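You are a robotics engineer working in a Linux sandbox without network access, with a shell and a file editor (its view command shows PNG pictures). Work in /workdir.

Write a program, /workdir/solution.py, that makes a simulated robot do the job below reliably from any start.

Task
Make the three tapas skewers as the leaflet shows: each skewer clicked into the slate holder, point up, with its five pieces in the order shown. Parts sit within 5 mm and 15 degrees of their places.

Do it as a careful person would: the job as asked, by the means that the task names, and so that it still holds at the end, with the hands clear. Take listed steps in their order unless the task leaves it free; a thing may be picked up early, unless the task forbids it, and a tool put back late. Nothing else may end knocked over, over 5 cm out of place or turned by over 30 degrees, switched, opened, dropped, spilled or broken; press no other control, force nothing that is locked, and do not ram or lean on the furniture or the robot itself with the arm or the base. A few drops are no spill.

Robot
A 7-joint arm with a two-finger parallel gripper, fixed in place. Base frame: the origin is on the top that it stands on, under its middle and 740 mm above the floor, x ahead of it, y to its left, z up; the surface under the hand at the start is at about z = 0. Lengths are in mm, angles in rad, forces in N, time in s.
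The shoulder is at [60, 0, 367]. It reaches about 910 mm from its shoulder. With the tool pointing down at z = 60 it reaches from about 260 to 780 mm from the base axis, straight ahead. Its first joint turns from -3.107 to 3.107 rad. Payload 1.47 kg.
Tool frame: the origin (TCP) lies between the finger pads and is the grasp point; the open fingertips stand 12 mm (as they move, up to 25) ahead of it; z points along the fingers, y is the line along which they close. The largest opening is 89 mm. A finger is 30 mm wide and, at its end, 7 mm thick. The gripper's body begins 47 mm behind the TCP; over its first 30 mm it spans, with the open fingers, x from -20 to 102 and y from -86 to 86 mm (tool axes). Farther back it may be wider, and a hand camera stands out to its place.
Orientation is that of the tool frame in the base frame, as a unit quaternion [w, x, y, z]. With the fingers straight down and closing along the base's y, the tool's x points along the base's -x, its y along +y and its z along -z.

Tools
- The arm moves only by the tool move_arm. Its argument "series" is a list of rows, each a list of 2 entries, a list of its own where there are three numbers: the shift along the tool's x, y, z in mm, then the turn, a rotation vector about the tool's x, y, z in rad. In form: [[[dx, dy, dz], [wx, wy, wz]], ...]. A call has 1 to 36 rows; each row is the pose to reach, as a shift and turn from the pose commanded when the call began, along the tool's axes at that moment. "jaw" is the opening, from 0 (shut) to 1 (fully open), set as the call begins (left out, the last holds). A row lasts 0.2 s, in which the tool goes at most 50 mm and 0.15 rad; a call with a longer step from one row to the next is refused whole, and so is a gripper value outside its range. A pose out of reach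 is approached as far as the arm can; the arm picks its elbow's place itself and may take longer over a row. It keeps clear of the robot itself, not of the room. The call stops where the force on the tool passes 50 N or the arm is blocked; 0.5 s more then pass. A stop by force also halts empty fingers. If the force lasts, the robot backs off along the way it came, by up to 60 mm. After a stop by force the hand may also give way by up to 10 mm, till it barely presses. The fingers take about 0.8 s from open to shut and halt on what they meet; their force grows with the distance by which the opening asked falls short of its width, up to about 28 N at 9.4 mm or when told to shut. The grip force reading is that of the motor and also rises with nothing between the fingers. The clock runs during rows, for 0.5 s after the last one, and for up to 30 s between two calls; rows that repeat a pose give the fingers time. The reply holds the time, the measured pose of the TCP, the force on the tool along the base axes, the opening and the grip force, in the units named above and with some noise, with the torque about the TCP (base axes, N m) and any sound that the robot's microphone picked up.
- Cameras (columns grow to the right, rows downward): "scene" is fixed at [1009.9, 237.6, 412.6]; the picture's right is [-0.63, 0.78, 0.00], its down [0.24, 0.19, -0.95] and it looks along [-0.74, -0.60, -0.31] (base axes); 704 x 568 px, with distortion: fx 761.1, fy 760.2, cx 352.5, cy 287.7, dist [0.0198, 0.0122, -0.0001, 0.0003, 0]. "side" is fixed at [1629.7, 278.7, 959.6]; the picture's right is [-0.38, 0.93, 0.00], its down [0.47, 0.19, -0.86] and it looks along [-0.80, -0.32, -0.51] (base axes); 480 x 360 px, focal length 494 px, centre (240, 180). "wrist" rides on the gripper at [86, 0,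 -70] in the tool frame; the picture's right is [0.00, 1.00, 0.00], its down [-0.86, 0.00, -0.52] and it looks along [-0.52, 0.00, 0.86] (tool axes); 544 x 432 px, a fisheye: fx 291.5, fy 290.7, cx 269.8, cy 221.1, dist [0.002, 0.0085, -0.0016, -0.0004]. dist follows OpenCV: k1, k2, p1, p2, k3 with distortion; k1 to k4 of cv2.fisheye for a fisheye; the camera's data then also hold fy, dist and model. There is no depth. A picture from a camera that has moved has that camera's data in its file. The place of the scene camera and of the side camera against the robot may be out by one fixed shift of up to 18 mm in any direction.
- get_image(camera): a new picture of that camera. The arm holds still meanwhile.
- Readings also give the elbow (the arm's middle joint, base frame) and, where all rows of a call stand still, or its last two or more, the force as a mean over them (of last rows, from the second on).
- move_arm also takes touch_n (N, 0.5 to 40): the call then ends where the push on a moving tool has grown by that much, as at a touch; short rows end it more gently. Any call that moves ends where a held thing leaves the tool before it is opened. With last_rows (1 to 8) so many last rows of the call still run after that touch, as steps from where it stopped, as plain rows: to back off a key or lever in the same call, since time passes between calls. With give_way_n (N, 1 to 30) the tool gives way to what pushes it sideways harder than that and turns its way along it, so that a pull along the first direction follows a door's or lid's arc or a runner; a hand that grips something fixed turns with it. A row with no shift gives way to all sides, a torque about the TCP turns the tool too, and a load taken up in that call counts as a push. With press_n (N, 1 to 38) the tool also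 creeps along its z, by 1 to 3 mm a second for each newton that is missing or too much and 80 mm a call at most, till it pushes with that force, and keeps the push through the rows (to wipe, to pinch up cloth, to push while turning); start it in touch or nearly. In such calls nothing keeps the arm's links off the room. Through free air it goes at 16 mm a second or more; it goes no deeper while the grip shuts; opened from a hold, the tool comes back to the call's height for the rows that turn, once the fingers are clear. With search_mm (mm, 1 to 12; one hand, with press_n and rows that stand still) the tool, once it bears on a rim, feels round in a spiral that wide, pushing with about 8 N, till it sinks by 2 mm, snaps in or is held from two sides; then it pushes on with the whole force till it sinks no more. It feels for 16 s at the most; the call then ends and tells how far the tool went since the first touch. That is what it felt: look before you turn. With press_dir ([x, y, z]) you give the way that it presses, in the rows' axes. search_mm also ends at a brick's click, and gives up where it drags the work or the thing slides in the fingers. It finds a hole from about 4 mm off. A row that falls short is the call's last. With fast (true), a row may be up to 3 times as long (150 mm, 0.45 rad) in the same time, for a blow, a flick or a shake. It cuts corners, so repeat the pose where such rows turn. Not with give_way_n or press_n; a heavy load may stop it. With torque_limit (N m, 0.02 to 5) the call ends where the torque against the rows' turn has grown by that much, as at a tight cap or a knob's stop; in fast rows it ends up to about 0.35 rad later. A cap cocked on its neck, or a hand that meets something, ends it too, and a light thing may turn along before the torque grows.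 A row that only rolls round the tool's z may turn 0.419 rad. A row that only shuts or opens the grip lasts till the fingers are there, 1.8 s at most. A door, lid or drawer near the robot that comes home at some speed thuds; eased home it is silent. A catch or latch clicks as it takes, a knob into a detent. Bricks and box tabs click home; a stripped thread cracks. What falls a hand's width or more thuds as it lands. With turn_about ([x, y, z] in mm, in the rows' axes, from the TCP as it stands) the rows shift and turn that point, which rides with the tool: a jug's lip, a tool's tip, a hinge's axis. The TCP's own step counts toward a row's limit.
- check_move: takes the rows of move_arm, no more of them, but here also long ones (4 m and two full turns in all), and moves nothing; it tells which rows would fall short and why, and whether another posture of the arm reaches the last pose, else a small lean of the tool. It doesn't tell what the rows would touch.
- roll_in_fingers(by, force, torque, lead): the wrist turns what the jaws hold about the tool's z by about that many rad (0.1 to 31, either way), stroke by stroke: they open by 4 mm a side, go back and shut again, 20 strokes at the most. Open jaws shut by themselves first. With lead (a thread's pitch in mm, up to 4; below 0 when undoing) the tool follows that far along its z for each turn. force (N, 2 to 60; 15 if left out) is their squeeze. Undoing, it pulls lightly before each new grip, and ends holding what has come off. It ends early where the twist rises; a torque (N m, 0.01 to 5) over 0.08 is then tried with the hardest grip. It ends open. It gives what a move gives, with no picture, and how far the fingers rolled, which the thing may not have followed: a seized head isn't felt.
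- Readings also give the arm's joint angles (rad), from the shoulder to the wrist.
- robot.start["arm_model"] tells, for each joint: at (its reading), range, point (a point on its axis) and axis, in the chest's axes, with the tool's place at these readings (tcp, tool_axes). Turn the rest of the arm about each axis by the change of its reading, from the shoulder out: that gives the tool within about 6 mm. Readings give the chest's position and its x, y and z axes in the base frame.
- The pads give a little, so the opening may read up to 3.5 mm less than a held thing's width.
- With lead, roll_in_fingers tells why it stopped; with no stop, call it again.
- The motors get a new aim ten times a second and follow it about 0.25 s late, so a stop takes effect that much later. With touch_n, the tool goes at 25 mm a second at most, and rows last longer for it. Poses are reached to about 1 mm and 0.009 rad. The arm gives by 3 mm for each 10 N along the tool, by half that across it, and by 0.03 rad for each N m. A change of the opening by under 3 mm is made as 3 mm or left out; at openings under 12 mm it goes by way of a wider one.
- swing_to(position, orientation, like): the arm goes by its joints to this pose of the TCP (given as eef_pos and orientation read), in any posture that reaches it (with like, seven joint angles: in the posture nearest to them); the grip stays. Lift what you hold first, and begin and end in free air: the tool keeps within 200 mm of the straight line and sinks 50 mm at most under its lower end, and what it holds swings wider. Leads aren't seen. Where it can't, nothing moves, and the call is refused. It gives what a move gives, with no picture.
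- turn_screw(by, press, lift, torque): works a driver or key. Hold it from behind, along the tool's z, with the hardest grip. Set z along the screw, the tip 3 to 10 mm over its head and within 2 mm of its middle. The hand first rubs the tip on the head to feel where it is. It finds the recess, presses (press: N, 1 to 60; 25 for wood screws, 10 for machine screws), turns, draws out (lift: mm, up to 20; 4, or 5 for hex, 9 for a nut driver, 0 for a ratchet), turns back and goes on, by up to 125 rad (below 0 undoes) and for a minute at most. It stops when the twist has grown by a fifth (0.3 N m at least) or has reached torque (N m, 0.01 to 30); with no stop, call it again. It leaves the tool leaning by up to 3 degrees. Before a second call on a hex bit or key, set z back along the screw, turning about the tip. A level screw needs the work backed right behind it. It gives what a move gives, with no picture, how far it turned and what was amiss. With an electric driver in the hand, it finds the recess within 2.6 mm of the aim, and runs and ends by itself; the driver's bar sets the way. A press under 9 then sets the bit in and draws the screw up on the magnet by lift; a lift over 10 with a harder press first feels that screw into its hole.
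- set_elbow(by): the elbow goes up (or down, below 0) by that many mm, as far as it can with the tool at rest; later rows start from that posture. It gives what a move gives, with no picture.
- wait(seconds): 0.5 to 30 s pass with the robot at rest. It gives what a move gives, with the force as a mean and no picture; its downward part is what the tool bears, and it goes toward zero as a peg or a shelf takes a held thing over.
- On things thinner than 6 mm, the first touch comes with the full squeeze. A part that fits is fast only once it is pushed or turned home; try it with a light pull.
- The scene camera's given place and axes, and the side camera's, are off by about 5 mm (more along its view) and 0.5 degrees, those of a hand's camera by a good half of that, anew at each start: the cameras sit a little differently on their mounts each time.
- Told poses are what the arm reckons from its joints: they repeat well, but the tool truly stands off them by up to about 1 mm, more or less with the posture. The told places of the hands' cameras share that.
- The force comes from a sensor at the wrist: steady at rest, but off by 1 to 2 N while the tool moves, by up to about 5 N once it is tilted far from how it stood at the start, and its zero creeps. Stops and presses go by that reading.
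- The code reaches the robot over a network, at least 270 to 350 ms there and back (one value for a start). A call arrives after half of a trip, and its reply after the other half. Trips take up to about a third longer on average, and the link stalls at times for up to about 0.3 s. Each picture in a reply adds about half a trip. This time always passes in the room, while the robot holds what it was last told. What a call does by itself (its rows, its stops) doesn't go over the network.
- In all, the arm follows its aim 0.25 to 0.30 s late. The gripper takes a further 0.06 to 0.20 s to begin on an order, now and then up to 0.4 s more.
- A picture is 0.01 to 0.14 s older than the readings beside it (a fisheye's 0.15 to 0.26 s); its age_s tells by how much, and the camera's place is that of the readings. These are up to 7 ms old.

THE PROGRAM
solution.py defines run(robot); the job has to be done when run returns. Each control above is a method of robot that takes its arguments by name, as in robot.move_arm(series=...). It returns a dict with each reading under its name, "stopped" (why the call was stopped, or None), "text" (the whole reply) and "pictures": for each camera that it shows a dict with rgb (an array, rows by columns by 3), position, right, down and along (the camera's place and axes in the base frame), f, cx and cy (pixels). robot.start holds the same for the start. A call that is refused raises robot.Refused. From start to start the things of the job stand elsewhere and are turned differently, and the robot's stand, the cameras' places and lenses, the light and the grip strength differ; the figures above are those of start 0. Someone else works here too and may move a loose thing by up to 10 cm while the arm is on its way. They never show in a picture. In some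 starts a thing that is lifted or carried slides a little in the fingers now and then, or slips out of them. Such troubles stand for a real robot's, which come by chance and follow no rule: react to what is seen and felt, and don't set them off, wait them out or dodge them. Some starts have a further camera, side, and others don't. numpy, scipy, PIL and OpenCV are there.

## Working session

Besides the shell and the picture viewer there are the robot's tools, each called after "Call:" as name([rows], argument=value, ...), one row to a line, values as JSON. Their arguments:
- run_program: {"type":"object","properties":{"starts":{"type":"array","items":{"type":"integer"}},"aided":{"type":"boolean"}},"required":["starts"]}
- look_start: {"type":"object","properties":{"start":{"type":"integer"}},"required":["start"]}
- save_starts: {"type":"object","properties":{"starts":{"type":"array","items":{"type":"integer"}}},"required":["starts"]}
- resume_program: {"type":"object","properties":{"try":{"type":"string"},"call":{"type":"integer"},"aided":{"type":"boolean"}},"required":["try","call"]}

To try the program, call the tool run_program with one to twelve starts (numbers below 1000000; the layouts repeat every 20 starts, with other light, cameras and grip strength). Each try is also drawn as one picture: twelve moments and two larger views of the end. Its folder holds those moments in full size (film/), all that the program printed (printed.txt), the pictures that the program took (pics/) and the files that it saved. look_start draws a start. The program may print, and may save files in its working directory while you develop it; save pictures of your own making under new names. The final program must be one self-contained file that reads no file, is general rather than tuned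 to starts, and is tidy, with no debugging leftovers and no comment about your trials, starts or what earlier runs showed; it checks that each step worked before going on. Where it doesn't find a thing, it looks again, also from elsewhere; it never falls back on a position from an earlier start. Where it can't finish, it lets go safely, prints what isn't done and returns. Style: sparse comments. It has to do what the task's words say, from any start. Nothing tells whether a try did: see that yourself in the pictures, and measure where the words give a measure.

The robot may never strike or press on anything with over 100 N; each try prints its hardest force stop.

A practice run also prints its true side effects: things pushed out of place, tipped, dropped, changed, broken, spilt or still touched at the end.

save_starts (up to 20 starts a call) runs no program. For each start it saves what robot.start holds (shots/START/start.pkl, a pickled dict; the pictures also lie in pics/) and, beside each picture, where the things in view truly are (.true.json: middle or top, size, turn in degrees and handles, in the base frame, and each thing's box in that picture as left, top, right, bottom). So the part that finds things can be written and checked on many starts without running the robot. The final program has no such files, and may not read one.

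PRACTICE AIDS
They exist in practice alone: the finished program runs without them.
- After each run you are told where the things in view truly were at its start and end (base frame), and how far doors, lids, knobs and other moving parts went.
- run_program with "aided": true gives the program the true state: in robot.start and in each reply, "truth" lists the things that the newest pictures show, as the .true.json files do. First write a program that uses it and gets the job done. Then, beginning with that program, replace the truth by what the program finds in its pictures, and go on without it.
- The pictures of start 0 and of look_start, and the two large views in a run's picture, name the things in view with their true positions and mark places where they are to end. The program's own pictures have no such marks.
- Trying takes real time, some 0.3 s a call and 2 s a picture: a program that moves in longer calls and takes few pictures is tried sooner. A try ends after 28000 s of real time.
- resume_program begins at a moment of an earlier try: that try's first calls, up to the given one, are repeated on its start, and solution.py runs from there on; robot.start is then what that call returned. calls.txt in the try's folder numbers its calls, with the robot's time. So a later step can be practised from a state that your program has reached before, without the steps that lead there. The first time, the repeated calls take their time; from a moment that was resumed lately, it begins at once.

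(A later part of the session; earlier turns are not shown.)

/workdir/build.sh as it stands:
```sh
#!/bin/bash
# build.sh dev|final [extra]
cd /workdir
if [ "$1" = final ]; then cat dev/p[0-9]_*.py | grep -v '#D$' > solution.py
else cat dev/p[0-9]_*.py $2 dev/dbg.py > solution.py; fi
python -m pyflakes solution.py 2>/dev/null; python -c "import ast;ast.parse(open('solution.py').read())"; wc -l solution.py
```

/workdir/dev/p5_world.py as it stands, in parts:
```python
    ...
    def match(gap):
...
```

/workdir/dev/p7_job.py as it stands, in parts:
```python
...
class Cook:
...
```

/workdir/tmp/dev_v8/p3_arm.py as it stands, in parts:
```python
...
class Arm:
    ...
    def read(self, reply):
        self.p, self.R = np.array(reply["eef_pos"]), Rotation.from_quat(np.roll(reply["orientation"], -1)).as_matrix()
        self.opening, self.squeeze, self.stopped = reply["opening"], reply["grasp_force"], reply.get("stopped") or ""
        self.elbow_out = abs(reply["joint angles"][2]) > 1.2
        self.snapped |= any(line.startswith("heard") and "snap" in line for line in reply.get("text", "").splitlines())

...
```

```bash
cd /workdir && cat > tmp/chor.py <<'E'
import re,sys,glob
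for f in sorted(glob.glob('runs/0[345]*/log.txt')):
    L=open(f).read().split('\n'); out=[]
    for i,l in enumerate(L):
        if l.startswith('## between chorizo'):
            seq=[]; j=i+1
            while j<len(L) and not re.match('## (between|check|look|survey|search)',L[j]):
                m=re.match(r"\d+ move_ (\d+) (\{.*?\})? ?t .* o ([\d.]+) ([\d.]+) q \[[^]]*\] (.*)",L[j])
                if m:
                    o,g=float(m[3]),float(m[4]); b='!' if 'left' in m[5] else ''
                    if 'jaw' in (m[2] or '') and o<31: seq.append(f"{o}/{g}{b}")
                    elif int(m[1])>3 and o<31: seq.append(f"[{g}{b}]")
                if L[j].startswith('DENT'): seq.append('DENT')
                if L[j].startswith('MISHAP'): seq.append(L[j][:40])
                j+=1
            out.append(' '.join(seq))
    if out: print(f.split('/')[1].replace('start',''),'  ||  '.join(out))
E
python tmp/chor.py; head -c 1500 dev/e8.py; grep -l chorizo dev/e*.py
```

```text
032_31 29.5/2.1! 27.5/2.3 28.5/1.7 28.5/1.3 28.5/2.0 28.5/1.6 28.5/1.6 28.5/1.0 28.5/1.5 28.8/1.4 28.0/1.4 28.0/1.6 28.5/1.4 28.5/1.1 30.0/1.8! 28.0/1.7 28.5/1.3 28.5/1.2 28.5/1.3 26.8/10.4 28.0/0.0! 27.2/0.8 27.2/1.4 27.5/1.1 28.0/1.0 30.5/0.0 28.0/0.8 28.0/1.2 27.2/1.2 27.2/0.4 26.8/1.3 26.8/1.3 29.5/0.0 27.2/1.2 27.2/1.3 26.0/2.0 26.0/2.0 27.2/1.5 27.2/1.3 30.5/0.0 26.8/1.3 26.8/0.9 27.2/0.8 27.2/1.0 26.0/1.6 26.0/1.5 29.5/0.0 27.2/1.2 27.2/1.2 26.0/2.2 26.0/1.9 27.2/1.9 27.2/1.2 30.0/0.0 26.0/2.6 26.0/1.6 27.2/1.0 27.2/1.0 26.8/0.8 26.8/1.2 29.5/0.0 27.2/1.1 27.2/1.3 27.2/2.0! 26.8/0.7 27.2/1.2 27.2/1.0 30.0/0.1 24.0/18.9 27.2/1.2! 27.5/1.1 27.5/1.1 26.8/1.2 26.8/0.9 30.0/0.0 27.2/0.8 27.2/1.1 26.8/1.4 26.8/1.0 27.2/1.2 27.2/1.1 30.0/0.1 27.5/1.2 27.5/1.4 26.8/1.3 26.8/0.6 27.2/1.1 27.5/1.4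 30.5/0.2 26.8/0.9 26.8/1.1 27.2/1.5 27.2/1.2 27.5/1.0 27.5/0.9 30.5/0.1 26.8/1.2 26.8/0.8 27.2/0.9 27.2/1.1
032_36 26.8/1.9 26.8/1.7 28.0/1.2 28.0/0.7 28.5/1.4 28.5/1.2 28.8/1.0 28.8/0.9 28.0/1.0 28.0/1.0 28.5/0.8 28.5/0.6 28.8/0.8 28.8/0.8 28.0/1.0 28.0/0.9 28.5/0.3 28.5/1.1 28.8/1.2 28.8/0.8 28.0/0.3 28.0/1.2 28.0/0.3 28.0/0.1 27.5/0.5 27.5/0.7 30.5/0.0 28.0/0.5 26.8/0.1! 27.2/0.7 27.2/0.5 27.2/0.5 29.2/0.1 26.5/0.1! 26.8/0.1 26.0/0.0! 26.0/0.8 25.5/0.5 25.5/0.5 28.5/0.1 24.5/2.9 24.0/2.0 30.8/0.0 25.2/0.1! 25.2/0.1 24.5/1.2 24.5/1.1 27.5/0.2 24.8/1.1! 24.8/1.2 30.8/0.0 24.5/0.7! 24.5/1.2 24.8/1.0 24.8/0.4 26.5/0.1 24.0/0.9 24.0/0.9 30.0/0.1 23.2/2.6 23.2/2.1 27.2/1.0! 24.0/1.4 26.8/0.1 21.5/19.4 24.0/0.6! 30.0/0.0 27.5/0.1! 24.5/1.1 24.0/0.7 24.0/1.0 26.8/0.0 20.8/18.3 24.0/0.1! 29.5/0.1 23.5/1.4! 23.5/1.1 23.5/0.7! 23.5/0.8 26.5/0.0 22.5/2.3 22.5/2.2 29.2/0.0 23.5/0.6! 23.5/0.7 23.5/1.0! 23.2/1.6 26.5/0.1 23.5/0.1! 23.5/0.8 29.5/0.1 23.5/0.4! 23.2/1.1 23.5/1.1 23.5/0.7 26.5/0.1 24.0/0.5 24.0/0.9 28.8/0.0 23.5/0.7 23.5/1.6 23.5/1.3 24.0/1.5 26.8/0.1 23.2/1.4 23.2/0.8 29.2/0.1 23.5/1.1 23.5/1.3  ||  28.5/1.6 28.5/1.9 29.5/2.6! 28.0/0.0! 27.2/0.8 27.2/0.4 26.8/0.8 26.8/0.7 29.5/0.2 27.2/1.3 27.2/1.6 27.5/1.0 27.2/0.6 26.8/0.6 26.8/1.1 29.5/0.1 27.2/0.9 27.2/0.8 27.5/0.9 27.5/1.1 26.8/0.9 26.8/0.8 30.0/0.1 27.2/0.8 27.2/1.4 26.8/1.0 26.8/1.4 27.2/1.8 27.2/0.9 30.0/0.0 27.5/0.6 27.5/1.0 26.8/1.1 26.8/1.0 27.2/0.9 27.2/0.8 30.0/0.1 27.5/1.3 27.5/0.8 26.8/1.0 26.8/1.0 27.2/1.3 27.2/1.2 30.0/0.1 27.5/1.1 27.5/1.0 26.8/1.4 26.8/0.7 27.2/0.6 27.2/1.5 30.0/0.0 27.5/0.6 27.5/0.8 26.8/1.1 26.8/0.6 27.2/0.5 27.2/1.1 30.0/0.2 27.5/0.0 27.5/0.8 26.8/1.2 26.8/1.2 27.2/1.2 27.2/1.1 30.0/0.2 27.5/0.3 27.5/0.5 26.5/0.0! 26.8/1.3 26.5/1.1 26.5/1.5 29.2/0.0 26.8/1.2 26.8/1.0 26.8/1.2 26.8/0.9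 26.5/1.2 26.5/1.1 29.2/0.1 26.8/0.7 26.8/1.2 26.8/0.0 26.8/0.0 26.0/0.0! 26.5/0.8 29.2/0.1 26.0/1.4 26.0/1.3 26.5/1.5 26.5/0.7 25.5/1.4 25.5/0.6 28.5/0.0 26.0/0.9 26.0/1.4 26.5/0.8 26.5/1.0 26.0/1.0 26.0/1.0 28.8/0.2 26.5/0.8 26.5/1.1 25.5/1.0 25.5/0.9
032_37 28.3/0.8 28.3/0.9 28.3/2.5 28.3/1.0 28.7/0.9 28.7/0.5 28.3/1.6 28.3/1.7 28.0/2.4 28.0/2.1 28.0/1.7 28.0/2.2 28.3/2.5 28.0/1.8 30.8/0.1 28.0/2.0 28.0/1.5 28.0/1.7 28.0/1.3 27.6/2.3 27.6/1.8 30.4/0.1 27.6/2.3 27.6/1.4 28.0/1.5 28.0/1.4 27.6/2.4 27.6/1.6 30.8/0.1 27.6/2.4 27.6/1.8 28.0/1.3 28.0/1.2 27.6/1.5 27.6/1.6 30.4/0.2 28.3/1.7! 27.6/0.0! 27.3/1.4 27.3/1.1 27.6/1.2 27.6/1.0 30.4/0.0 26.9/0.4 26.9/1.0 27.3/1.3 27.3/2.0 26.9/0.8 26.9/1.0 29.7/0.1 27.3/0.9 27.3/0.9 27.6/0.8 27.6/1.2 26.9/1.2 26.9/1.2 30.1/0.1 27.3/0.5 27.3/1.5 26.9/1.4 26.9/1.2 27.3/1.2 27.3/0.8 30.1/0.0 27.3/0.4 27.3/0.9 26.9/1.0 26.9/1.2 27.3/1.4 27.3/1.0 30.1/0.0 27.3/0.7 27.3/0.2 26.2/0.0! 26.9/0.1 25.9/1.3 28.7/0.1 25.9/0.0! 26.2/1.2 25.5/0.8 25.5/1.1 25.9/0.9 25.9/0.5 28.0/0.1 25.5/0.7 25.5/1.0 24.5/2.5 24.5/1.9 25.2/1.1 28.0/0.0 25.5/1.0 25.5/1.6 24.5/2.1 24.5/1.9 25.2/1.5! 25.2/1.4 28.0/0.2 22.4/19.2 25.5/0.6! 30.8/0.0 25.2/1.7 25.2/1.3  ||  28.3/0.8 28.3/1.2 27.3/2.4 26.9/1.4 28.3/0.3 28.3/0.8 28.7/1.1 28.7/0.4 30.4/0.1 26.9/7.3 27.6/0.5! 26.9/1.4 26.9/0.9 27.3/0.9 27.3/1.6 30.1/0.2 24.5/19.2 27.3/1.6! 26.9/0.0! 27.3/0.7 27.3/0.2 27.3/0.9 30.1/0.0 27.3/0.2 27.3/0.1 26.2/0.3 26.2/0.7 26.9/1.0 26.9/0.9 29.7/0.1 26.9/0.6 26.9/0.2 25.9/0.0! 26.9/0.6 25.9/0.9 25.9/1.2 28.7/0.2 21.3/14.8 26.2/1.0! 25.5/1.1 25.5/1.2 25.9/1.0 25.9/1.1 28.7/0.1 25.9/0.0! 26.2/1.1 25.9/1.6 25.9/0.8 26.2/1.3 26.2/1.0 28.7/0.0 26.2/0.7 26.2/1.1 25.5/0.9 25.9/0.6 25.9/1.0 25.9/1.0 29.0/0.0 25.5/1.1 25.5/0.8 25.9/0.8 25.9/1.5 26.2/1.0 26.2/0.6 29.0/0.1 25.5/1.7 25.5/1.3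 26.2/0.6 25.9/1.1 26.2/1.3 26.2/1.0 28.3/0.1 25.9/0.7 25.9/1.3 26.2/0.8 26.2/1.1 25.5/1.2 25.5/0.9 28.7/0.1 25.9/0.6 25.9/0.8 26.2/0.5 26.2/0.4 25.5/1.1! 25.5/1.6 28.3/0.2 24.5/2.1 24.1/2.5 25.5/1.0 25.5/1.1 24.8/1.2 24.8/0.8 28.0/0.0 25.2/1.3 25.2/1.0 25.5/1.3! 25.2/0.8 27.3/1.2! 25.2/1.2 28.0/0.0 25.5/1.2 25.5/1.0 30.4/0.1 24.1/1.8 24.1/2.4
033_20 28.6/0.9 28.6/0.7 28.6/0.8 [0.0] MISHAP the chorizo has slipped  ||  28.6/0.6 28.6/0.7 28.6/0.1 DENT  ||  30.3/0.1! 28.6/1.6 28.6/1.3 [1.2] [1.6]  ||  28.9/1.1 28.9/1.3 28.9/1.5 [1.5] [1.1] [1.5] [1.2]
033_27 28.5/1.4 28.5/1.4 28.5/0.8 [0.4] [1.0]  ||  27.8/2.5 27.8/2.3 27.8/2.3 [3.0] [2.6]
033_30 28.1/0.6 28.1/1.3 28.1/1.1 [1.1] [0.5]  ||  27.7/2.1 27.7/1.9 27.7/2.5 [2.1] [2.2]
033_38 28.0/0.5 28.0/1.1 28.4/0.8 [1.3] [1.0]  ||  28.4/1.4! 28.0/1.7 28.0/1.8 [1.3] [2.1]
033_39 28.1/0.3 28.1/0.2 28.1/0.4 DENT  ||  28.3/0.1! 28.3/0.3 28.3/0.5 DENT  ||  28.1/1.2 28.1/0.6 28.1/1.4 [0.8] [0.6] [0.8]  ||  28.1/0.5 28.3/1.0 28.3/1.0 [0.8] [1.0]
033_56 28.1/0.8 28.1/0.9 28.1/1.3 [0.7] [1.9!]  ||  28.9/0.9 28.9/1.3 28.9/1.4 [1.1] [0.6]
034_21 28.0/0.1! 28.3/0.6 28.3/0.6 DENT  ||  28.0/2.0 28.0/2.4 28.0/1.9 [1.9] [2.2]  ||  28.0/1.9 28.0/1.7 28.0/1.1 [1.6] [1.7]
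034_22 26.7/1.3 26.7/1.5 26.7/1.8 [1.5] [1.3]  ||  28.4/1.0 28.4/1.9 28.4/1.8 [1.9] [1.3]
034_28 28.0/0.1! 28.0/0.0 28.0/0.0 DENT  ||  28.0/2.8 28.0/2.1 28.0/2.0 [2.3] [1.5]  ||  28.0/1.1 28.0/0.7 28.0/0.6 DENT  ||  27.5/1.1 27.5/1.3 27.5/0.2 [0.8] [0.8]
034_32 28.0/1.3! 27.5/1.0 27.5/0.3 DENT  ||  28.5/1.3 28.5/1.5 28.5/0.9 [1.4] [0.6]  ||  27.5/0.6 27.5/1.2 27.5/1.0 [0.4] [1.1]
034_57 28.4/1.2 28.4/1.2 28.4/1.5 [1.8] [1.4]  ||  28.1/1.0 28.1/1.0 28.1/0.7 [0.9] [1.3]
034_76 26.8/1.4 26.8/1.4 26.8/1.3 [1.2] [0.8]  ||  28.0/1.4 28.0/1.3 28.0/1.5 [1.4] [0.9]
037_20 27.5/1.3 27.5/0.8 27.5/1.0 [0.6] [0.9]  ||  MISHAP the chorizo is not between the fi  ||  28.6/1.2 28.6/1.2 28.6/1.0 [1.3] [1.2]
037_21 26.9/2.4 26.9/1.5 26.9/2.1 [2.0] [1.8]  ||  29.0/3.3! 28.3/1.5 28.3/1.4 [1.8] [2.0]
037_27 28.1/0.0! 28.5/0.6 28.5/0.6 DENT  ||  28.1/1.5 28.1/2.1 28.1/1.7 [1.8] [1.9]  ||  27.8/0.7 27.8/0.5 27.8/0.9 [0.7] [1.2]
037_28 22.0/6.5! 28.0/0.1 28.0/0.1 DENT  ||  27.5/2.4 27.5/2.4 27.5/2.6 [0.0!] MISHAP stopped in row 10: the held thing  ||  28.5/0.9 28.5/1.1 28.5/0.9 [1.0] [0.5]  ||  27.5/0.5 27.5/0.5 27.5/1.5 [1.1] [1.2]
037_34 25.2/18.5 28.1/2.4! 27.8/0.6 [1.1] [1.1]  ||  28.5/1.1 28.5/1.1 28.5/1.6 [1.6] [1.4]
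037_35 28.4/1.3 28.4/1.5 28.4/1.0 [1.5] [1.7]  ||  27.6/1.9 27.6/1.5 27.6/1.2 [1.4] [1.3]
038_27 28.1/0.0! 28.5/0.9 28.5/1.1 [0.6] [0.1]  ||  28.1/2.2 28.1/1.9 28.1/1.7 [1.9] [1.2]
038_28 28.0/0.1! 28.0/0.1 28.0/0.1 DENT  ||  28.0/2.5 28.0/2.6 28.0/2.5 [1.9] [2.1]  ||  28.0/1.0 28.0/0.3 28.0/0.7 DENT  ||  27.5/1.1 27.5/1.4 27.2/1.3 [0.6] [0.5]
038_31 28.5/0.5 28.5/0.8 28.0/0.4 DENT  ||  28.0/1.2 28.0/2.1 28.0/1.5 [1.9] [1.6]  ||  28.5/0.6 28.5/0.6 28.5/0.3 DENT  ||  27.5/1.3 27.5/0.5 27.5/0.5 DENT  ||  27.5/1.1 27.5/0.3 27.5/0.3 DENT  ||  27.5/0.0! 27.5/0.3 27.5/0.4 DENT  ||  27.2/1.4 27.2/0.9 27.2/0.9 [1.0] [1.0]
038_36 28.0/0.0! 28.5/0.6 28.5/0.9 [0.6] [1.3]  ||  28.0/1.9 28.0/1.6 28.0/2.0 [1.9] [2.3]
038_37 28.3/1.5 28.3/1.4 28.3/1.4 [1.4] [1.2]  ||  28.0/1.6 28.0/0.9 28.0/1.0 [1.2] [2.0]
038_39 26.9/1.6 26.9/0.9 26.9/1.4 [1.2] [1.3]  ||  27.6/1.6 27.6/2.6 27.6/2.3 [2.6] [1.8]
040_102 27.2/3.0 27.2/2.2 27.2/2.7 [2.6] [2.4]  ||  27.2/2.5 27.6/2.4 27.6/2.5 [3.0] [2.5]
040_103 28.0/1.3 28.0/1.6 [0.1] MISHAP the chorizo has slipped  ||  27.6/0.6 27.6/0.8 27.6/1.3 [1.0] [1.4]  ||  28.0/1.1 27.6/1.5 27.6/0.8 [0.8] [1.1]
045_110 MISHAP the chorizo is not between the fi  ||  28.4/1.7 28.4/1.7 28.4/1.5 [1.3] [0.9!]  ||  28.1/1.6 28.1/1.6 28.1/0.9 [1.6] [1.5]
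045_115 27.2/3.0 27.7/2.6 27.2/2.6 [3.0!] MISHAP stopped in row 12: the held thing [2.4] [2.7] [2.1] [2.4]  ||  27.7/0.0! 28.0/0.7 27.7/0.9 [1.0] [0.5]  ||  28.3/1.3 28.3/1.3 28.3/1.2 [1.3] [1.1]
045_117 28.1/1.5 28.1/1.3 28.1/1.5 [1.1] [0.9]  ||  27.5/1.1! 27.5/0.8 27.5/0.9 [0.8] [1.0]
046_10 28.1/1.0 28.1/1.1 28.1/1.6 [1.3] [0.7]  ||  28.3/1.0 28.3/1.2 28.3/1.3 [0.7] [1.6]
046_4 28.4/1.3 28.4/1.6 28.4/2.5 [1.6] [1.6]  ||  28.4/2.1! 28.4/2.1 28.4/1.7 28.4/1.9 [2.4] [1.8]
047_11 28.4/1.0 28.0/0.8 28.0/0.8 [1.1] [0.6]  ||  28.0/2.2 28.0/2.3 28.0/2.3 [1.6] MISHAP test drop chorizo  ||  28.4/2.2 28.4/1.3 28.4/1.7 [1.8] [1.4]
047_15 28.5/1.0 28.5/1.2 28.5/1.1 [1.5] [1.2]  ||  27.6/1.1 27.6/0.3 [0.3] MISHAP test drop chorizo
047_4 28.1/1.3! 28.1/1.0 27.5/1.4 27.5/0.6 [1.1] [0.9]  ||  28.4/1.6 28.4/1.8 28.4/2.1 [1.3] [1.6]
049_15 27.9/1.3 27.9/1.3 27.9/1.4 [1.3] [1.4]  ||  27.9/0.7 27.9/1.1 27.9/1.3 [1.4] [0.9]
049_4 27.5/0.8! 27.5/0.6 27.5/1.1 27.5/1.1 [0.8] [0.3]  ||  28.4/2.3 28.4/2.0 28.4/2.3 [1.5] [1.3]
049_7 28.1/0.7 28.1/0.9 28.1/0.7 [0.5] [0.9]  ||  28.4/1.8 28.4/1.4 28.4/1.9 [1.3] [1.6]
049_9 27.5/0.8 27.5/0.4 27.5/1.0 [0.8] [0.8]  ||  27.5/1.5 27.5/2.5 27.5/2.7 [2.3] MISHAP test drop chorizo  ||  27.2/2.1 27.5/1.9 27.5/2.2 [2.0] [2.0!]
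051_12 28.0/0.1! 28.4/1.0 28.4/1.0 [0.9] [0.7] MISHAP test drop chorizo  ||  28.4/2.1! 28.0/1.7 28.0/1.6 28.0/1.5 [1.4] [1.6]  ||  28.4/0.5 28.4/1.6! 28.8/2.3 28.4/1.1! 28.0/1.3 [1.4] [1.4]
051_19 28.1/1.5 28.1/1.0 28.1/1.7 [1.8] [1.7!] [1.5]  ||  28.4/1.0 28.4/0.8 28.4/1.5 [1.6] [1.3]
051_7 27.6/0.1! 28.1/1.2 28.1/1.0 [1.1] [1.1]  ||  29.1/2.5! 28.1/0.1! 28.1/0.0 28.1/0.0 DENT  ||  28.4/0.8 28.4/0.1 28.4/1.0 DENT  ||  27.6/0.9 27.6/0.9 27.6/0.3 DENT  ||  27.6/1.0 27.2/0.6 27.2/1.1 [0.5] [1.1] [0.9] [1.1]


def run(robot):
    arm = Arm(robot)
    pose = Pose([0, 0, 0], 90.0)
    arm.pose = pose = pose.shifted(arm.p - pose.p)
    print(pose.point)
    z = pose.point[2]
    for dy in (-1.6, -0.8, 0, 0.8, 1.6):
        for dx in (-1.6, -0.8, 0, 0.8, 1.6):
            up = pose.shifted(np.array([dx, dy, -2.5]))
            arm.go(up)
            ok = arm.go(up.shifted(-6 * UP), step=1.5, touch_n=2)
            print("%5.1f %5.1f %s |" % (*(arm.p - pose.p)[:2], "in " if ok else "%3.0f" % (arm.p[2] - pose.p[2])), end="")
            arm.go(arm.pose.at(z - 2.5))
        print()
    arm.look()
dev/e10.py
dev/e11.py
dev/e12.py
dev/e14.py
dev/e15.py
dev/e16.py
dev/e17.py
dev/e19.py
dev/e5.py
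dev/e7.py
dev/e9.py
```

```bash
cd /workdir && for f in e5 e7 e9 e10 e11 e12; do echo "#### $f"; cat dev/$f.py | head -60; done; for r in runs/0[23]*; do [ -f $r/printed.txt ] && grep -qi 'bite\|chorizo' $r/printed.txt && echo $r; done | head -30
```

```text
#### e5
def tr(a,name,near):
    T=[t for t in a.last.get('truth',[]) if name in t['name']]
    if T:
        t=min(T,key=lambda t:np.linalg.norm(np.array(t['centre'])-near)); log('   truth',t['name'],t['centre'],t['yaw'],t['tilt'])
def run(robot):
    a=Arm(robot)
    C=np.array([-13.9,0,26.])
    def at(p,R): return np.array(p,float)-R@C
    Rh=ori(90,-40)
    a.go([275,-280,320],jaw=0.55)
    a.go([275,-280,300],Rh)
    for name,P,w,az,hx,zb in (('chorizo',[78,-245.3],31,90,276.0,53),('cheese',[72,-180.3],20,90,276.0,65),('onion',[472,-172.3],24,90,205.6,53),('black',[474,-235.3],21,90,346.4,53),('tomato',[64,-345.3],27,45,346.4,75)):
        R=ori(az,-40)
        a.go(at(P+[230],R),R,jaw=(w+20)/89); a.pic()
        a.go(at(P+[50],R),R); a.pic()
        a.go(at(P+[12],R),R)
        a.go(at(P+[-2],R),R,step=1.5,touch_n=1.5,tag='touch'); log('   corner',a.p+a.R@C)
        a.go(at(P+[(a.p+a.R@C)[2]+1.5],R),R); a.pic()
        a.still(2,jaw=(w-2.5)/89,tag='close'); tr(a,name,a.p); a.pic()
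        a.go(at(P+[230],R),R); a.pic(); tr(a,name,a.p)
        a.go(at([hx,-280.3,230],Rh),Rh)
        a.go(at([hx,-280.3,184],Rh),Rh); a.pic(); a.pic('scene'); tr(a,name,a.p)
        a.go(at([hx,-280.3,150],Rh),Rh,step=4,touch_n=2.5,tag='thread'); a.pic()
        if not a.last['stopped']:
            a.go(at([hx,-280.3,zb+5],Rh),Rh,step=5,touch_n=4,tag='down'); a.pic(); a.pic('scene'); tr(a,name,a.p)
        a.still(2,jaw=(w+16)/89,tag='open'); tr(a,name,a.p); a.pic()
        a.go(at([hx,-280.3,230],Rh),Rh)
    a.pic('scene')
#### e7


def _squeeze(self, kind):
    arm = self.arm
    w = 2 * SHAPES[kind].radius
    out = []
    for d in (-1, 2.5, 5.6, 8.7):
        arm.grip(w - d); arm.grip(w - d)
        out.append((round(w - d, 1), arm.opening, arm.squeeze))
        if d in (2.5, 8.7): arm.look()
    arm.grip(w + 12)
    arm.look()
    print(kind, out)
    return True


def run(robot):
    cook = Cook(robot)
    Cook.squeeze = _squeeze
    cook.survey()
    for i in range(3):
        cook.set_skewer(i)
    for kind in ("green olive", "black olive", "onion", "tomato", "chorizo", "gherkin", "cheese"):
        cook.take(kind)
    cook.arm.rise(300)
#### e9


KN = {'gherkin chunk': 'gherkin', 'pearl onion': 'onion', 'cherry tomato': 'tomato', 'black olive': 'black olive', 'green olive': 'green olive', 'chorizo slice': 'chorizo', 'cheese cube': 'cheese'}


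def run(robot):
    cook = Cook(robot)
    arm, world = cook.arm, cook.world
    cook.survey()
    rng = np.random.default_rng(int(arm.white[0]))
    cook.take_skewer()
    cook.travel(Pose(world.holder.place(200, 40, 200), arm.unwound(world.holder.top, 90), 45))
    cook.release()
    spots = [(-330, 100), (330, 100), (-100, 110), (100, 110), (0, 90), (-190, -90), (0, 30), (200, -20), (-300, -80), (60, -90)]
    for kind, (x, y) in zip(["green olive", "black olive", "onion", "tomato", "gherkin", "cheese", "chorizo", "black olive", "onion", "tomato"], spots):
        try:
            known = [p for p in world.pieces if getattr(p, "old", 0)]
            cook.fetch(kind)
            cook.travel(Pose(world.holder.place(x, y, 165), arm.unwound(world.holder.place(x, y), 70), rng.uniform(5, 30)))
            cook.release()
        except Trouble as t:
            print(kind, t)
            cook.held = None
    robot.wait(seconds=2)
    for place in OUTLOOKS:
        tag("again", place[:2])
        cook.travel(cook.outlook(world.holder, *place), 89)
        arm.look()
    for t in list(_TRUTH["now"]):
        if t["name"] in KN and t["tilt"] > 5:
            print(t)
            c = np.array(t["centre"])
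            for az in (0, 90, 180):
                pose = Pose(c * [1, 1, 0] + 50 * UP, arm.unwound(c, arm.facing(c) + az - 30), 0)
                if cook.room(pose, 60, world.obstacles()) > 5:
                    tag("examine", KN[t["name"]], *c)
                    cook.travel(pose, 60)
                    arm.look()
#### e10


KN = {'gherkin chunk': 'gherkin', 'pearl onion': 'onion', 'cherry tomato': 'tomato', 'black olive': 'black olive', 'green olive': 'green olive', 'chorizo slice': 'chorizo', 'cheese cube': 'cheese'}


def run(robot):
    cook = Cook(robot)
    arm, world = cook.arm, cook.world
    cook.survey()
    off = int(arm.white[0] * 7) % 4
    count = {}

    def pinch(piece):
        w = 2 * piece.shape.radius
        k = count[piece.kind] = count.get(piece.kind, -1) + 1
        bite = ((2.0, 2.8, 3.6, 4.4) if piece.kind == "chorizo" else (1.8, 3.2, 5.5, 9.0))[(off + 2 * k + k // 2) % 4]
        same = [t for t in _TRUTH["now"] if KN.get(t["name"]) == piece.kind]
        out = []
        for i in range(14):
            arm.grip(w + (4 if i % 2 else 14))
            arm.follow([arm.aim] * 3, w - bite)
            out.append("%.1f/%.1f%s" % (arm.opening, arm.squeeze, "!" if arm.stopped else ""))
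        note("EXP", piece.kind, piece.centre.round(), bite, " ".join(out))
        arm.grip(w + 14)
    cook.pinch = pinch
    for piece in [p for p in world.pieces if p.kind != "cheese"]:
        try:
            grasp = cook.plan(piece, [LEAN]) or cook.plan(piece, [12, 0])
            if grasp:
                cook.pick(piece, grasp)
        except Trouble as t:
            note("T", t)
    arm.rise(300)
#### e11


def run(robot):
    cook = Cook(robot)
    arm, world = cook.arm, cook.world
    cook.survey()

    def pinch(piece):
        w = 2 * piece.shape.radius
        bites = (1.6, 2.0, 2.3) if piece.kind == "chorizo" else (2.4, 3.2, 4.0, 5.0)
        base, cloud = arm.pose, world.obstacles(but=piece.centre)
        turns = [a for a in (0, 13, 26, -13, -26) if cook.room(Pose(base.point, base.azimuth + a), w + 10, cloud) > 3]
        out = {b: [] for b in bites}
        for i in range(44 if piece.kind == "tomato" else 21):
            bite = bites[i % len(bites)]
            pose = Pose(base.point, base.azimuth + turns[i % len(turns)])
            arm.grip(w + 10)
            arm.go(pose)
            arm.follow([arm.aim] * 3, w - bite)
            s = "%d:%.1f/%.1f%s" % (i, arm.opening, arm.squeeze, "!" if arm.stopped else "")
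            arm.go(pose.shifted(5 * UP), pose, step=2)
            out[bite].append(s + (">%.1f/%.1f" % (arm.opening, arm.squeeze) if abs(float(s.split("/")[1].strip("!")) - arm.squeeze) > 0.6 + 0.25 * arm.squeeze or arm.squeeze < 0.3 or arm.stopped else "") + ("!" if arm.stopped else ""))
            if arm.stopped:
                arm.go(pose)
        for b in bites:
            note("EXP", piece.kind, piece.centre.round()[0], b, " ".join(out[b]))
        arm.grip(w + 14)
    cook.pinch = pinch
    for piece in [p for p in world.pieces if p.kind in ("tomato", "chorizo")]:
        try:
            grasp = cook.plan(piece, [LEAN])
            if grasp:
                cook.pick(piece, grasp)
        except Trouble as t:
            note("T", t)
    arm.rise(300)
#### e12


KN = {'gherkin chunk': 'gherkin', 'pearl onion': 'onion', 'cherry tomato': 'tomato', 'black olive': 'black olive', 'green olive': 'green olive', 'chorizo slice': 'chorizo', 'cheese cube': 'cheese'}
_job = run


def run(robot):
    cook = Cook(robot)
    arm, world = cook.arm, cook.world
    cook.survey()
    rng = np.random.default_rng(int(arm.white[0] * 10))
    kinds = ["tomato", "onion", "tomato", "black olive", "onion"]
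    for kind in kinds:
        try:
            cook.fetch(str(kind), np.zeros(3))
            cook.lift()
            pose, thing = cook.planner.putting(cook.held, LEAN if kind == "skewer" else -12)
            side = rng.choice([-1, 1])
            point = pose.point + [*rng.uniform(-15, 15, 2), 0]
            cook.travel(Pose(point + UP * (8 if kind == "skewer" else 22), pose.azimuth, 38 + 18 * side if kind == "skewer" else -12))
            cook.release()
            world.pieces.append(thing)
        except cook.mishaps as t:
            print(kind, t)
            if cook.holds():
                cook.set_down()
            cook.survey()
    arm.rise(330)
    robot.wait(seconds=2)
    arm.look()
    for t in _TRUTH["now"]:
        if t["name"] in KN and t["tilt"] > 5:
            note("FALLEN", t["name"], t["centre"], t["tilt"], t["yaw"])
    tag("JOB")
    cook.survey()
    try:
        cook.work()
    except Trouble as trouble:
        print("Given up:", trouble)
    cook.finish()
runs/021_start2
runs/021_start5
runs/021_start6
runs/029_start31
runs/029_start34
runs/029_start36
runs/033_start20
runs/034_start21
runs/035_start9
runs/037_start20
runs/038_start31
runs/039_start104
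```

```bash
cd /workdir && cat > dev/e20.py <<'E'


_work = Cook.work
Cook.work = lambda self: _work(self) if self.arm.robot.start["time_s"] < 1 else None
E
./build.sh dev dev/e20.py
```

```text
1590 solution.py
```

Call:
resume_program(try="051_start7", call=196, aided=true)

```text
start 7: the program ran to its end; ended at 420 s after 1 calls; force stops 0; side effects: bd chorizo1 broken; picture: runs/052_start7/film.png
truly, at the start (base frame, mm): slate skewer holder middle [275.0, -280.0, 16.0], turned 180.0 degrees; gherkin chunk middle [229.0, -417.0, 8.0], turned 10.0 degrees; pearl onion middle [471.0, -172.0, 14.0], turned 180.0 degrees; cherry tomato middle [324.0, -411.0, 12.0], turned 55.0 degrees; black olive middle [473.0, -235.0, 15.0], turned 180.0 degrees; green olive middle [475.0, -300.0, 17.0], turned 180.0 degrees; chorizo slice middle [77.0, -245.0, 10.0], turned 180.0 degrees; cheese cube middle [71.0, -180.0, 12.0], turned 180.0 degrees; green olive middle [545.0, -300.0, 17.0], turned -163.0 degrees; cheese cube middle [3.0, -180.0, 12.0], turned -163.0 degrees; cherry tomato middle [10.0, -380.0, 16.0], turned -163.0 degrees; chorizo slice middle [9.0, -245.0, 10.0], turned -163.0 degrees; pearl onion middle [539.0, -172.0, 14.0], turned -163.0 degrees; gherkin chunk middle [11.0, -315.0, 12.0], turned -163.0 degrees; green olive middle [609.0, -300.0, 17.0], turned -146.0 degrees; black olive middle [547.0, -235.0, 15.0], turned -163.0 degrees
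truly, at the end (base frame, mm): slate skewer holder middle [275.0, -280.0, 16.0], turned 180.0 degrees; gherkin chunk middle [345.0, -280.0, 62.0], turned 113.0 degrees; pearl onion middle [471.0, -172.0, 14.0], turned 180.0 degrees; cherry tomato middle [324.0, -411.0, 12.0], turned 55.0 degrees; black olive middle [473.0, -235.0, 15.0], turned 180.0 degrees; green olive middle [475.0, -300.0, 17.0], turned 180.0 degrees; chorizo slice middle [276.0, -280.0, 60.0], turned -114.0 degrees; cheese cube middle [71.0, -180.0, 12.0], turned 180.0 degrees; green olive middle [545.0, -300.0, 17.0], turned -163.0 degrees; cheese cube middle [3.0, -180.0, 12.0], turned -163.0 degrees; cherry tomato middle [10.0, -380.0, 16.0], turned -163.0 degrees; chorizo slice middle [205.0, -281.0, 60.0], turned 148.0 degrees; pearl onion middle [539.0, -172.0, 14.0], turned -163.0 degrees; gherkin chunk middle [403.0, -279.0, 8.0], turned -82.0 degrees; green olive middle [609.0, -300.0, 17.0], turned -146.0 degrees; black olive middle [547.0, -235.0, 15.0], turned -163.0 degrees
Not done at the red dot: skewer, gherkin, onion, tomato, black olive, green olive
Not done at the yellow dot: skewer, chorizo, cheese, green olive, cheese, tomato
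Not done at the white dot: skewer, chorizo, onion, gherkin, green olive, black olive
```

Call:
resume_program(try="051_start7", call=155, aided=true)

```text
start 7: the program ran to its end; ended at 325 s after 0 calls; force stops 0; side effects: bd chorizo1 broken; picture: runs/053_start7/film.png
truly, at the start (base frame, mm): slate skewer holder middle [275.0, -280.0, 16.0], turned 180.0 degrees; gherkin chunk middle [229.0, -417.0, 8.0], turned 10.0 degrees; pearl onion middle [471.0, -172.0, 14.0], turned 180.0 degrees; cherry tomato middle [324.0, -411.0, 12.0], turned 55.0 degrees; black olive middle [473.0, -235.0, 15.0], turned 180.0 degrees; green olive middle [475.0, -300.0, 17.0], turned 180.0 degrees; chorizo slice middle [77.0, -245.0, 10.0], turned 180.0 degrees; cheese cube middle [71.0, -180.0, 12.0], turned 180.0 degrees; green olive middle [545.0, -300.0, 17.0], turned -163.0 degrees; cheese cube middle [3.0, -180.0, 12.0], turned -163.0 degrees; cherry tomato middle [10.0, -380.0, 16.0], turned -163.0 degrees; chorizo slice middle [9.0, -245.0, 10.0], turned -163.0 degrees; pearl onion middle [539.0, -172.0, 14.0], turned -163.0 degrees; gherkin chunk middle [11.0, -315.0, 12.0], turned -163.0 degrees; green olive middle [609.0, -300.0, 17.0], turned -146.0 degrees; black olive middle [547.0, -235.0, 15.0], turned -163.0 degrees
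truly, at the end (base frame, mm): slate skewer holder middle [275.0, -280.0, 16.0], turned 180.0 degrees; gherkin chunk middle [345.0, -280.0, 62.0], turned 113.0 degrees; pearl onion middle [471.0, -172.0, 14.0], turned 180.0 degrees; cherry tomato middle [324.0, -411.0, 12.0], turned 55.0 degrees; black olive middle [473.0, -235.0, 15.0], turned 180.0 degrees; green olive middle [475.0, -300.0, 17.0], turned 180.0 degrees; chorizo slice middle [276.0, -280.0, 60.0], turned -114.0 degrees; cheese cube middle [71.0, -180.0, 12.0], turned 180.0 degrees; green olive middle [545.0, -300.0, 17.0], turned -163.0 degrees; cheese cube middle [3.0, -180.0, 12.0], turned -163.0 degrees; cherry tomato middle [10.0, -380.0, 16.0], turned -163.0 degrees; chorizo slice middle [9.0, -245.0, 10.0], turned -164.0 degrees; pearl onion middle [539.0, -172.0, 14.0], turned -163.0 degrees; gherkin chunk middle [403.0, -279.0, 8.0], turned -82.0 degrees; green olive middle [609.0, -300.0, 17.0], turned -146.0 degrees; black olive middle [547.0, -235.0, 15.0], turned -163.0 degrees
Not done at the red dot: skewer, gherkin, onion, tomato, black olive, green olive
Not done at the yellow dot: skewer, chorizo, cheese, green olive, cheese, tomato
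Not done at the white dot: skewer, chorizo, onion, gherkin, green olive, black olive
```

Call:
resume_program(try="051_start7", call=177, aided=true)

```text
start 7: the program ran to its end; ended at 372 s after 0 calls; force stops 0; side effects: bd chorizo1 broken; picture: runs/054_start7/film.png
truly, at the start (base frame, mm): slate skewer holder middle [275.0, -280.0, 16.0], turned 180.0 degrees; gherkin chunk middle [229.0, -417.0, 8.0], turned 10.0 degrees; pearl onion middle [471.0, -172.0, 14.0], turned 180.0 degrees; cherry tomato middle [324.0, -411.0, 12.0], turned 55.0 degrees; black olive middle [473.0, -235.0, 15.0], turned 180.0 degrees; green olive middle [475.0, -300.0, 17.0], turned 180.0 degrees; chorizo slice middle [77.0, -245.0, 10.0], turned 180.0 degrees; cheese cube middle [71.0, -180.0, 12.0], turned 180.0 degrees; green olive middle [545.0, -300.0, 17.0], turned -163.0 degrees; cheese cube middle [3.0, -180.0, 12.0], turned -163.0 degrees; cherry tomato middle [10.0, -380.0, 16.0], turned -163.0 degrees; chorizo slice middle [9.0, -245.0, 10.0], turned -163.0 degrees; pearl onion middle [539.0, -172.0, 14.0], turned -163.0 degrees; gherkin chunk middle [11.0, -315.0, 12.0], turned -163.0 degrees; green olive middle [609.0, -300.0, 17.0], turned -146.0 degrees; black olive middle [547.0, -235.0, 15.0], turned -163.0 degrees
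truly, at the end (base frame, mm): slate skewer holder middle [275.0, -280.0, 16.0], turned 180.0 degrees; gherkin chunk middle [345.0, -280.0, 62.0], turned 113.0 degrees; pearl onion middle [471.0, -172.0, 14.0], turned 180.0 degrees; cherry tomato middle [324.0, -411.0, 12.0], turned 55.0 degrees; black olive middle [473.0, -235.0, 15.0], turned 180.0 degrees; green olive middle [475.0, -300.0, 17.0], turned 180.0 degrees; chorizo slice middle [276.0, -280.0, 60.0], turned -114.0 degrees; cheese cube middle [71.0, -180.0, 12.0], turned 180.0 degrees; green olive middle [545.0, -300.0, 17.0], turned -163.0 degrees; cheese cube middle [3.0, -180.0, 12.0], turned -163.0 degrees; cherry tomato middle [10.0, -380.0, 16.0], turned -163.0 degrees; chorizo slice middle [9.0, -245.0, 10.0], turned -164.0 degrees; pearl onion middle [539.0, -172.0, 14.0], turned -163.0 degrees; gherkin chunk middle [403.0, -279.0, 8.0], turned -82.0 degrees; green olive middle [609.0, -300.0, 17.0], turned -146.0 degrees; black olive middle [547.0, -235.0, 15.0], turned -163.0 degrees
Not done at the red dot: skewer, gherkin, onion, tomato, black olive, green olive
Not done at the yellow dot: skewer, chorizo, cheese, green olive, cheese, tomato
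Not done at the white dot: skewer, chorizo, onion, gherkin, green olive, black olive
```

Call:
resume_program(try="051_start7", call=150, aided=true)

```text
start 7: the program ran to its end; ended at 318 s after 1 calls; force stops 0; side effects: bd chorizo1 broken; picture: runs/055_start7/film.png
truly, at the start (base frame, mm): slate skewer holder middle [275.0, -280.0, 16.0], turned 180.0 degrees; gherkin chunk middle [229.0, -417.0, 8.0], turned 10.0 degrees; pearl onion middle [471.0, -172.0, 14.0], turned 180.0 degrees; cherry tomato middle [324.0, -411.0, 12.0], turned 55.0 degrees; black olive middle [473.0, -235.0, 15.0], turned 180.0 degrees; green olive middle [475.0, -300.0, 17.0], turned 180.0 degrees; chorizo slice middle [77.0, -245.0, 10.0], turned 180.0 degrees; cheese cube middle [71.0, -180.0, 12.0], turned 180.0 degrees; green olive middle [545.0, -300.0, 17.0], turned -163.0 degrees; cheese cube middle [3.0, -180.0, 12.0], turned -163.0 degrees; cherry tomato middle [10.0, -380.0, 16.0], turned -163.0 degrees; chorizo slice middle [9.0, -245.0, 10.0], turned -163.0 degrees; pearl onion middle [539.0, -172.0, 14.0], turned -163.0 degrees; gherkin chunk middle [11.0, -315.0, 12.0], turned -163.0 degrees; green olive middle [609.0, -300.0, 17.0], turned -146.0 degrees; black olive middle [547.0, -235.0, 15.0], turned -163.0 degrees
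truly, at the end (base frame, mm): slate skewer holder middle [275.0, -280.0, 16.0], turned 180.0 degrees; gherkin chunk middle [345.0, -280.0, 62.0], turned 113.0 degrees; pearl onion middle [471.0, -172.0, 14.0], turned 180.0 degrees; cherry tomato middle [324.0, -411.0, 12.0], turned 55.0 degrees; black olive middle [473.0, -235.0, 15.0], turned 180.0 degrees; green olive middle [475.0, -300.0, 17.0], turned 180.0 degrees; chorizo slice middle [276.0, -280.0, 60.0], turned -114.0 degrees; cheese cube middle [71.0, -180.0, 12.0], turned 180.0 degrees; green olive middle [545.0, -300.0, 17.0], turned -163.0 degrees; cheese cube middle [3.0, -180.0, 12.0], turned -163.0 degrees; cherry tomato middle [10.0, -380.0, 16.0], turned -163.0 degrees; chorizo slice middle [9.0, -247.0, 10.0], turned 180.0 degrees; pearl onion middle [539.0, -172.0, 14.0], turned -163.0 degrees; gherkin chunk middle [403.0, -279.0, 8.0], turned -82.0 degrees; green olive middle [609.0, -300.0, 17.0], turned -146.0 degrees; black olive middle [547.0, -235.0, 15.0], turned -163.0 degrees
Not done at the red dot: skewer, gherkin, onion, tomato, black olive, green olive
Not done at the yellow dot: skewer, chorizo, cheese, green olive, cheese, tomato
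Not done at the white dot: skewer, chorizo, onion, gherkin, green olive, black olive
```

```bash
cd /workdir && cp tmp/final_v8.py solution.py; grep -H 'EXP chorizo' runs/*/log.txt | sed 's/runs.//; s/.log.txt:EXP chorizo//' | cut -c1-230
```

```text
022_start1 [  77. -245.   11.] 4.4 28.1/0.1! 25.5/0.9! 26.0/0.0! 25.5/1.7 26.0/0.8 26.0/1.5 25.5/0.4 26.0/1.6 26.0/0.5 26.5/1.1 25.5/0.7 26.0/0.8 26.0/1.0 26.5/0.2
022_start1 [   9. -245.   11.] 2.8 31.5/2.0! 26.9/2.5 27.1/2.3 27.6/2.0 26.5/3.1 26.5/2.7 26.5/2.8 26.5/2.6 26.9/2.4 26.5/2.8 27.1/2.3 27.6/1.6 32.4/1.8! 27.6/1.0
022_start5 [  76. -245.   11.] 2.0 27.9/1.2 28.3/1.9 27.9/1.8 28.3/1.1 28.9/1.0 28.3/1.2 28.9/1.1 27.9/0.9 27.9/0.5 28.3/1.3 27.9/1.1 28.3/1.1 28.9/1.5 27.9/0.6
022_start5 [   9. -246.   11.] 3.6 27.2/2.2 27.2/2.4 27.2/2.7 29.3/1.4! 26.8/0.0! 26.8/0.7 26.4/0.1! 27.2/0.8 26.8/1.5 26.8/1.2 26.4/0.9 26.8/0.6 27.2/1.5 26.4/1.4
022_start8 [  77. -246.   10.] 4.4 26.4/2.1 26.4/1.5 26.1/1.9 26.4/1.5 26.1/2.1 26.4/1.7 26.1/1.5 31.9/2.2! 26.1/1.5 26.1/1.9 25.2/4.5 26.1/2.4 26.4/1.9 26.1/1.3
022_start8 [   8. -246.   10.] 2.8 28.1/1.9 27.5/2.2 28.1/1.7 27.5/2.0 28.1/1.7 27.5/2.1 29.6/6.7! 27.5/1.9 28.1/2.2 27.5/1.7 28.1/2.1 27.5/2.2 28.1/1.0 27.5/1.5
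023_start1 9.0 1.6 0:28.1/2.4 3:26.9/1.9 6:28.3/1.4 9:28.3/1.0 12:28.8/0.7 15:28.8/0.9 18:28.8/0.3
023_start1 9.0 2.0 1:28.1/1.3 4:28.3/0.9 7:28.3/0.1>28.3/0.2 10:28.1/1.9 13:28.1/1.3 16:28.1/0.6 19:28.1/1.2
023_start1 9.0 2.3 2:27.6/0.8! 5:28.1/1.8 8:28.1/1.0 11:27.1/2.0 14:28.1/0.1!>28.3/0.0 17:28.3/1.2 20:27.1/1.8
023_start1 77.0 1.6 0:28.3/0.5 3:28.8/1.1 6:28.1/1.6 9:28.1/1.8 12:28.3/1.2 15:28.3/0.1!>28.3/0.0 18:28.3/0.9>28.1/0.2
023_start1 77.0 2.0 1:28.1/2.1 4:28.1/2.4 7:28.3/1.6 10:28.3/1.7>28.3/0.3 13:28.8/0.7 16:27.6/0.0!>28.1/1.0 19:28.1/0.1>28.1/0.1
023_start1 77.0 2.3 2:27.6/1.8 5:26.9/1.1 8:28.1/1.1 11:28.1/1.5 14:27.6/1.9 17:28.1/0.5 20:27.6/1.3
023_start5 77.0 1.6 0:28.3/1.2 3:28.9/1.1>28.9/0.4 6:28.3/1.0 9:28.9/1.2 12:28.9/0.7 15:28.3/0.1>28.3/0.0 18:28.3/1.3
023_start5 77.0 2.0 1:27.6/1.8 4:27.9/1.4 7:28.3/0.7! 10:27.9/0.0>27.9/0.0 13:28.3/1.4 16:27.6/0.0>27.6/0.1 19:28.9/1.0
023_start5 77.0 2.3 2:27.2/1.7 5:27.9/0.1!>27.9/0.1 8:27.6/1.0 11:27.2/0.0!>27.6/1.0 14:27.6/1.1 17:27.9/1.4 20:27.9/0.5
023_start5 9.0 1.6 0:28.3/0.7 3:26.8/0.8 6:26.8/1.8 9:28.3/0.6 12:28.3/0.1>28.3/0.1 15:28.3/0.5 18:28.3/0.0>28.3/0.1
023_start5 9.0 2.0 1:27.9/0.1! 4:28.3/0.5 7:28.3/1.3 10:28.3/0.4>28.3/0.1 13:27.9/1.1 16:28.3/0.4>28.3/0.1 19:27.9/0.1
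023_start5 9.0 2.3 2:26.8/1.4 5:27.6/2.1 8:27.6/0.1! 11:27.6/0.5 14:28.3/0.2 17:27.6/1.7>27.6/0.7 20:27.9/0.3
023_start6 76.0 1.6 0:28.3/1.2 3:28.3/0.9 6:28.3/1.0 9:28.3/0.1! 12:29.3/1.2 15:28.9/0.0>28.9/0.1 18:28.3/0.1>28.3/0.0
023_start6 76.0 2.0 1:27.6/1.9 4:27.6/1.8 7:27.6/1.1 10:28.3/1.3>27.6/0.1 13:27.9/0.0>27.9/0.1 16:28.3/0.9 19:27.6/0.5>27.6/0.1
023_start6 76.0 2.3 2:27.9/1.1>27.9/0.4 5:27.9/1.6 8:27.9/1.0 11:26.8/1.5 14:27.9/0.2! 17:27.6/1.2 20:27.6/0.1>27.6/0.0
023_start6 9.0 1.6 0:27.9/2.1 3:27.9/0.0!>27.9/0.1 6:29.3/0.6 9:28.9/0.4>28.9/0.1 12:28.9/0.0>28.9/0.1 15:27.9/0.0>27.9/0.1 18:27.9/0.1>27.9/0.0
023_start6 9.0 2.0 1:28.3/0.5>28.3/1.5 4:28.3/1.7 7:28.3/0.7 10:27.9/0.2>27.9/0.2 13:27.9/0.0>27.6/0.0 16:27.9/0.1>27.9/0.1 19:27.9/0.8>27.9/0.0
023_start6 9.0 2.3 2:27.6/1.0 5:27.9/0.9 8:27.9/1.4 11:27.6/0.0!>27.9/0.2 14:27.9/0.3>27.9/0.0 17:27.9/0.0>27.9/0.0 20:27.9/0.0>27.9/0.1
026_start1 [  77. -246.   10.] 26.5/1.6 26.9/1.7 26.5/2.0 26.9/1.6 26.5/2.0 26.9/1.5 26.0/1.6 26.5/2.4 26.9/1.4 28.1/0.9! 27.1/2.4! 28.8/1.8! 27.1/0.8! 26.9/1.0! 27.1/0.7! 27.1/2.4! 27.1/0.5 26.9/2.0 27.1/1.4 26.9/1.5 27.1/1.0 26.
026_start1 [   9. -246.   10.] 27.6/2.9 27.6/2.6 27.6/2.5 27.6/2.7 27.6/1.9 27.6/2.9 27.6/2.6 27.6/2.3 27.1/2.7 27.1/2.9 27.1/2.8 27.1/2.8 27.1/2.5 27.1/3.1 27.1/2.3 28.1/0.1! 27.1/0.1 26.5/0.3 26.9/0.3 26.9/1.1 27.1/0.8 26.5/0.6 
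026_start8 [  77. -246.   11.] 27.3/1.3 27.3/2.0 26.7/1.3 25.2/19.7 26.7/1.5 27.3/1.1 26.7/1.5 27.3/1.4 27.5/1.1 26.7/1.4 27.3/1.7 26.7/1.0 27.3/0.6 26.7/1.0 27.3/1.0 27.5/0.9 26.7/0.4 27.3/1.0 26.7/1.2 27.3/1.5 26.7/1.7 27.3/1.3 
026_start8 [   9. -245.   11.] 27.3/2.3 27.3/2.6 27.3/2.4 28.4/4.6! 27.3/2.0 27.3/2.8 27.3/2.2 27.3/2.4 29.9/4.9! 27.3/1.8 27.3/1.9 27.3/2.4 29.6/7.1! 27.3/2.0 27.3/1.8 28.1/4.3! 27.3/2.1 27.3/1.2! 26.7/1.4 27.3/1.3 26.7/0.8 27.3/
```

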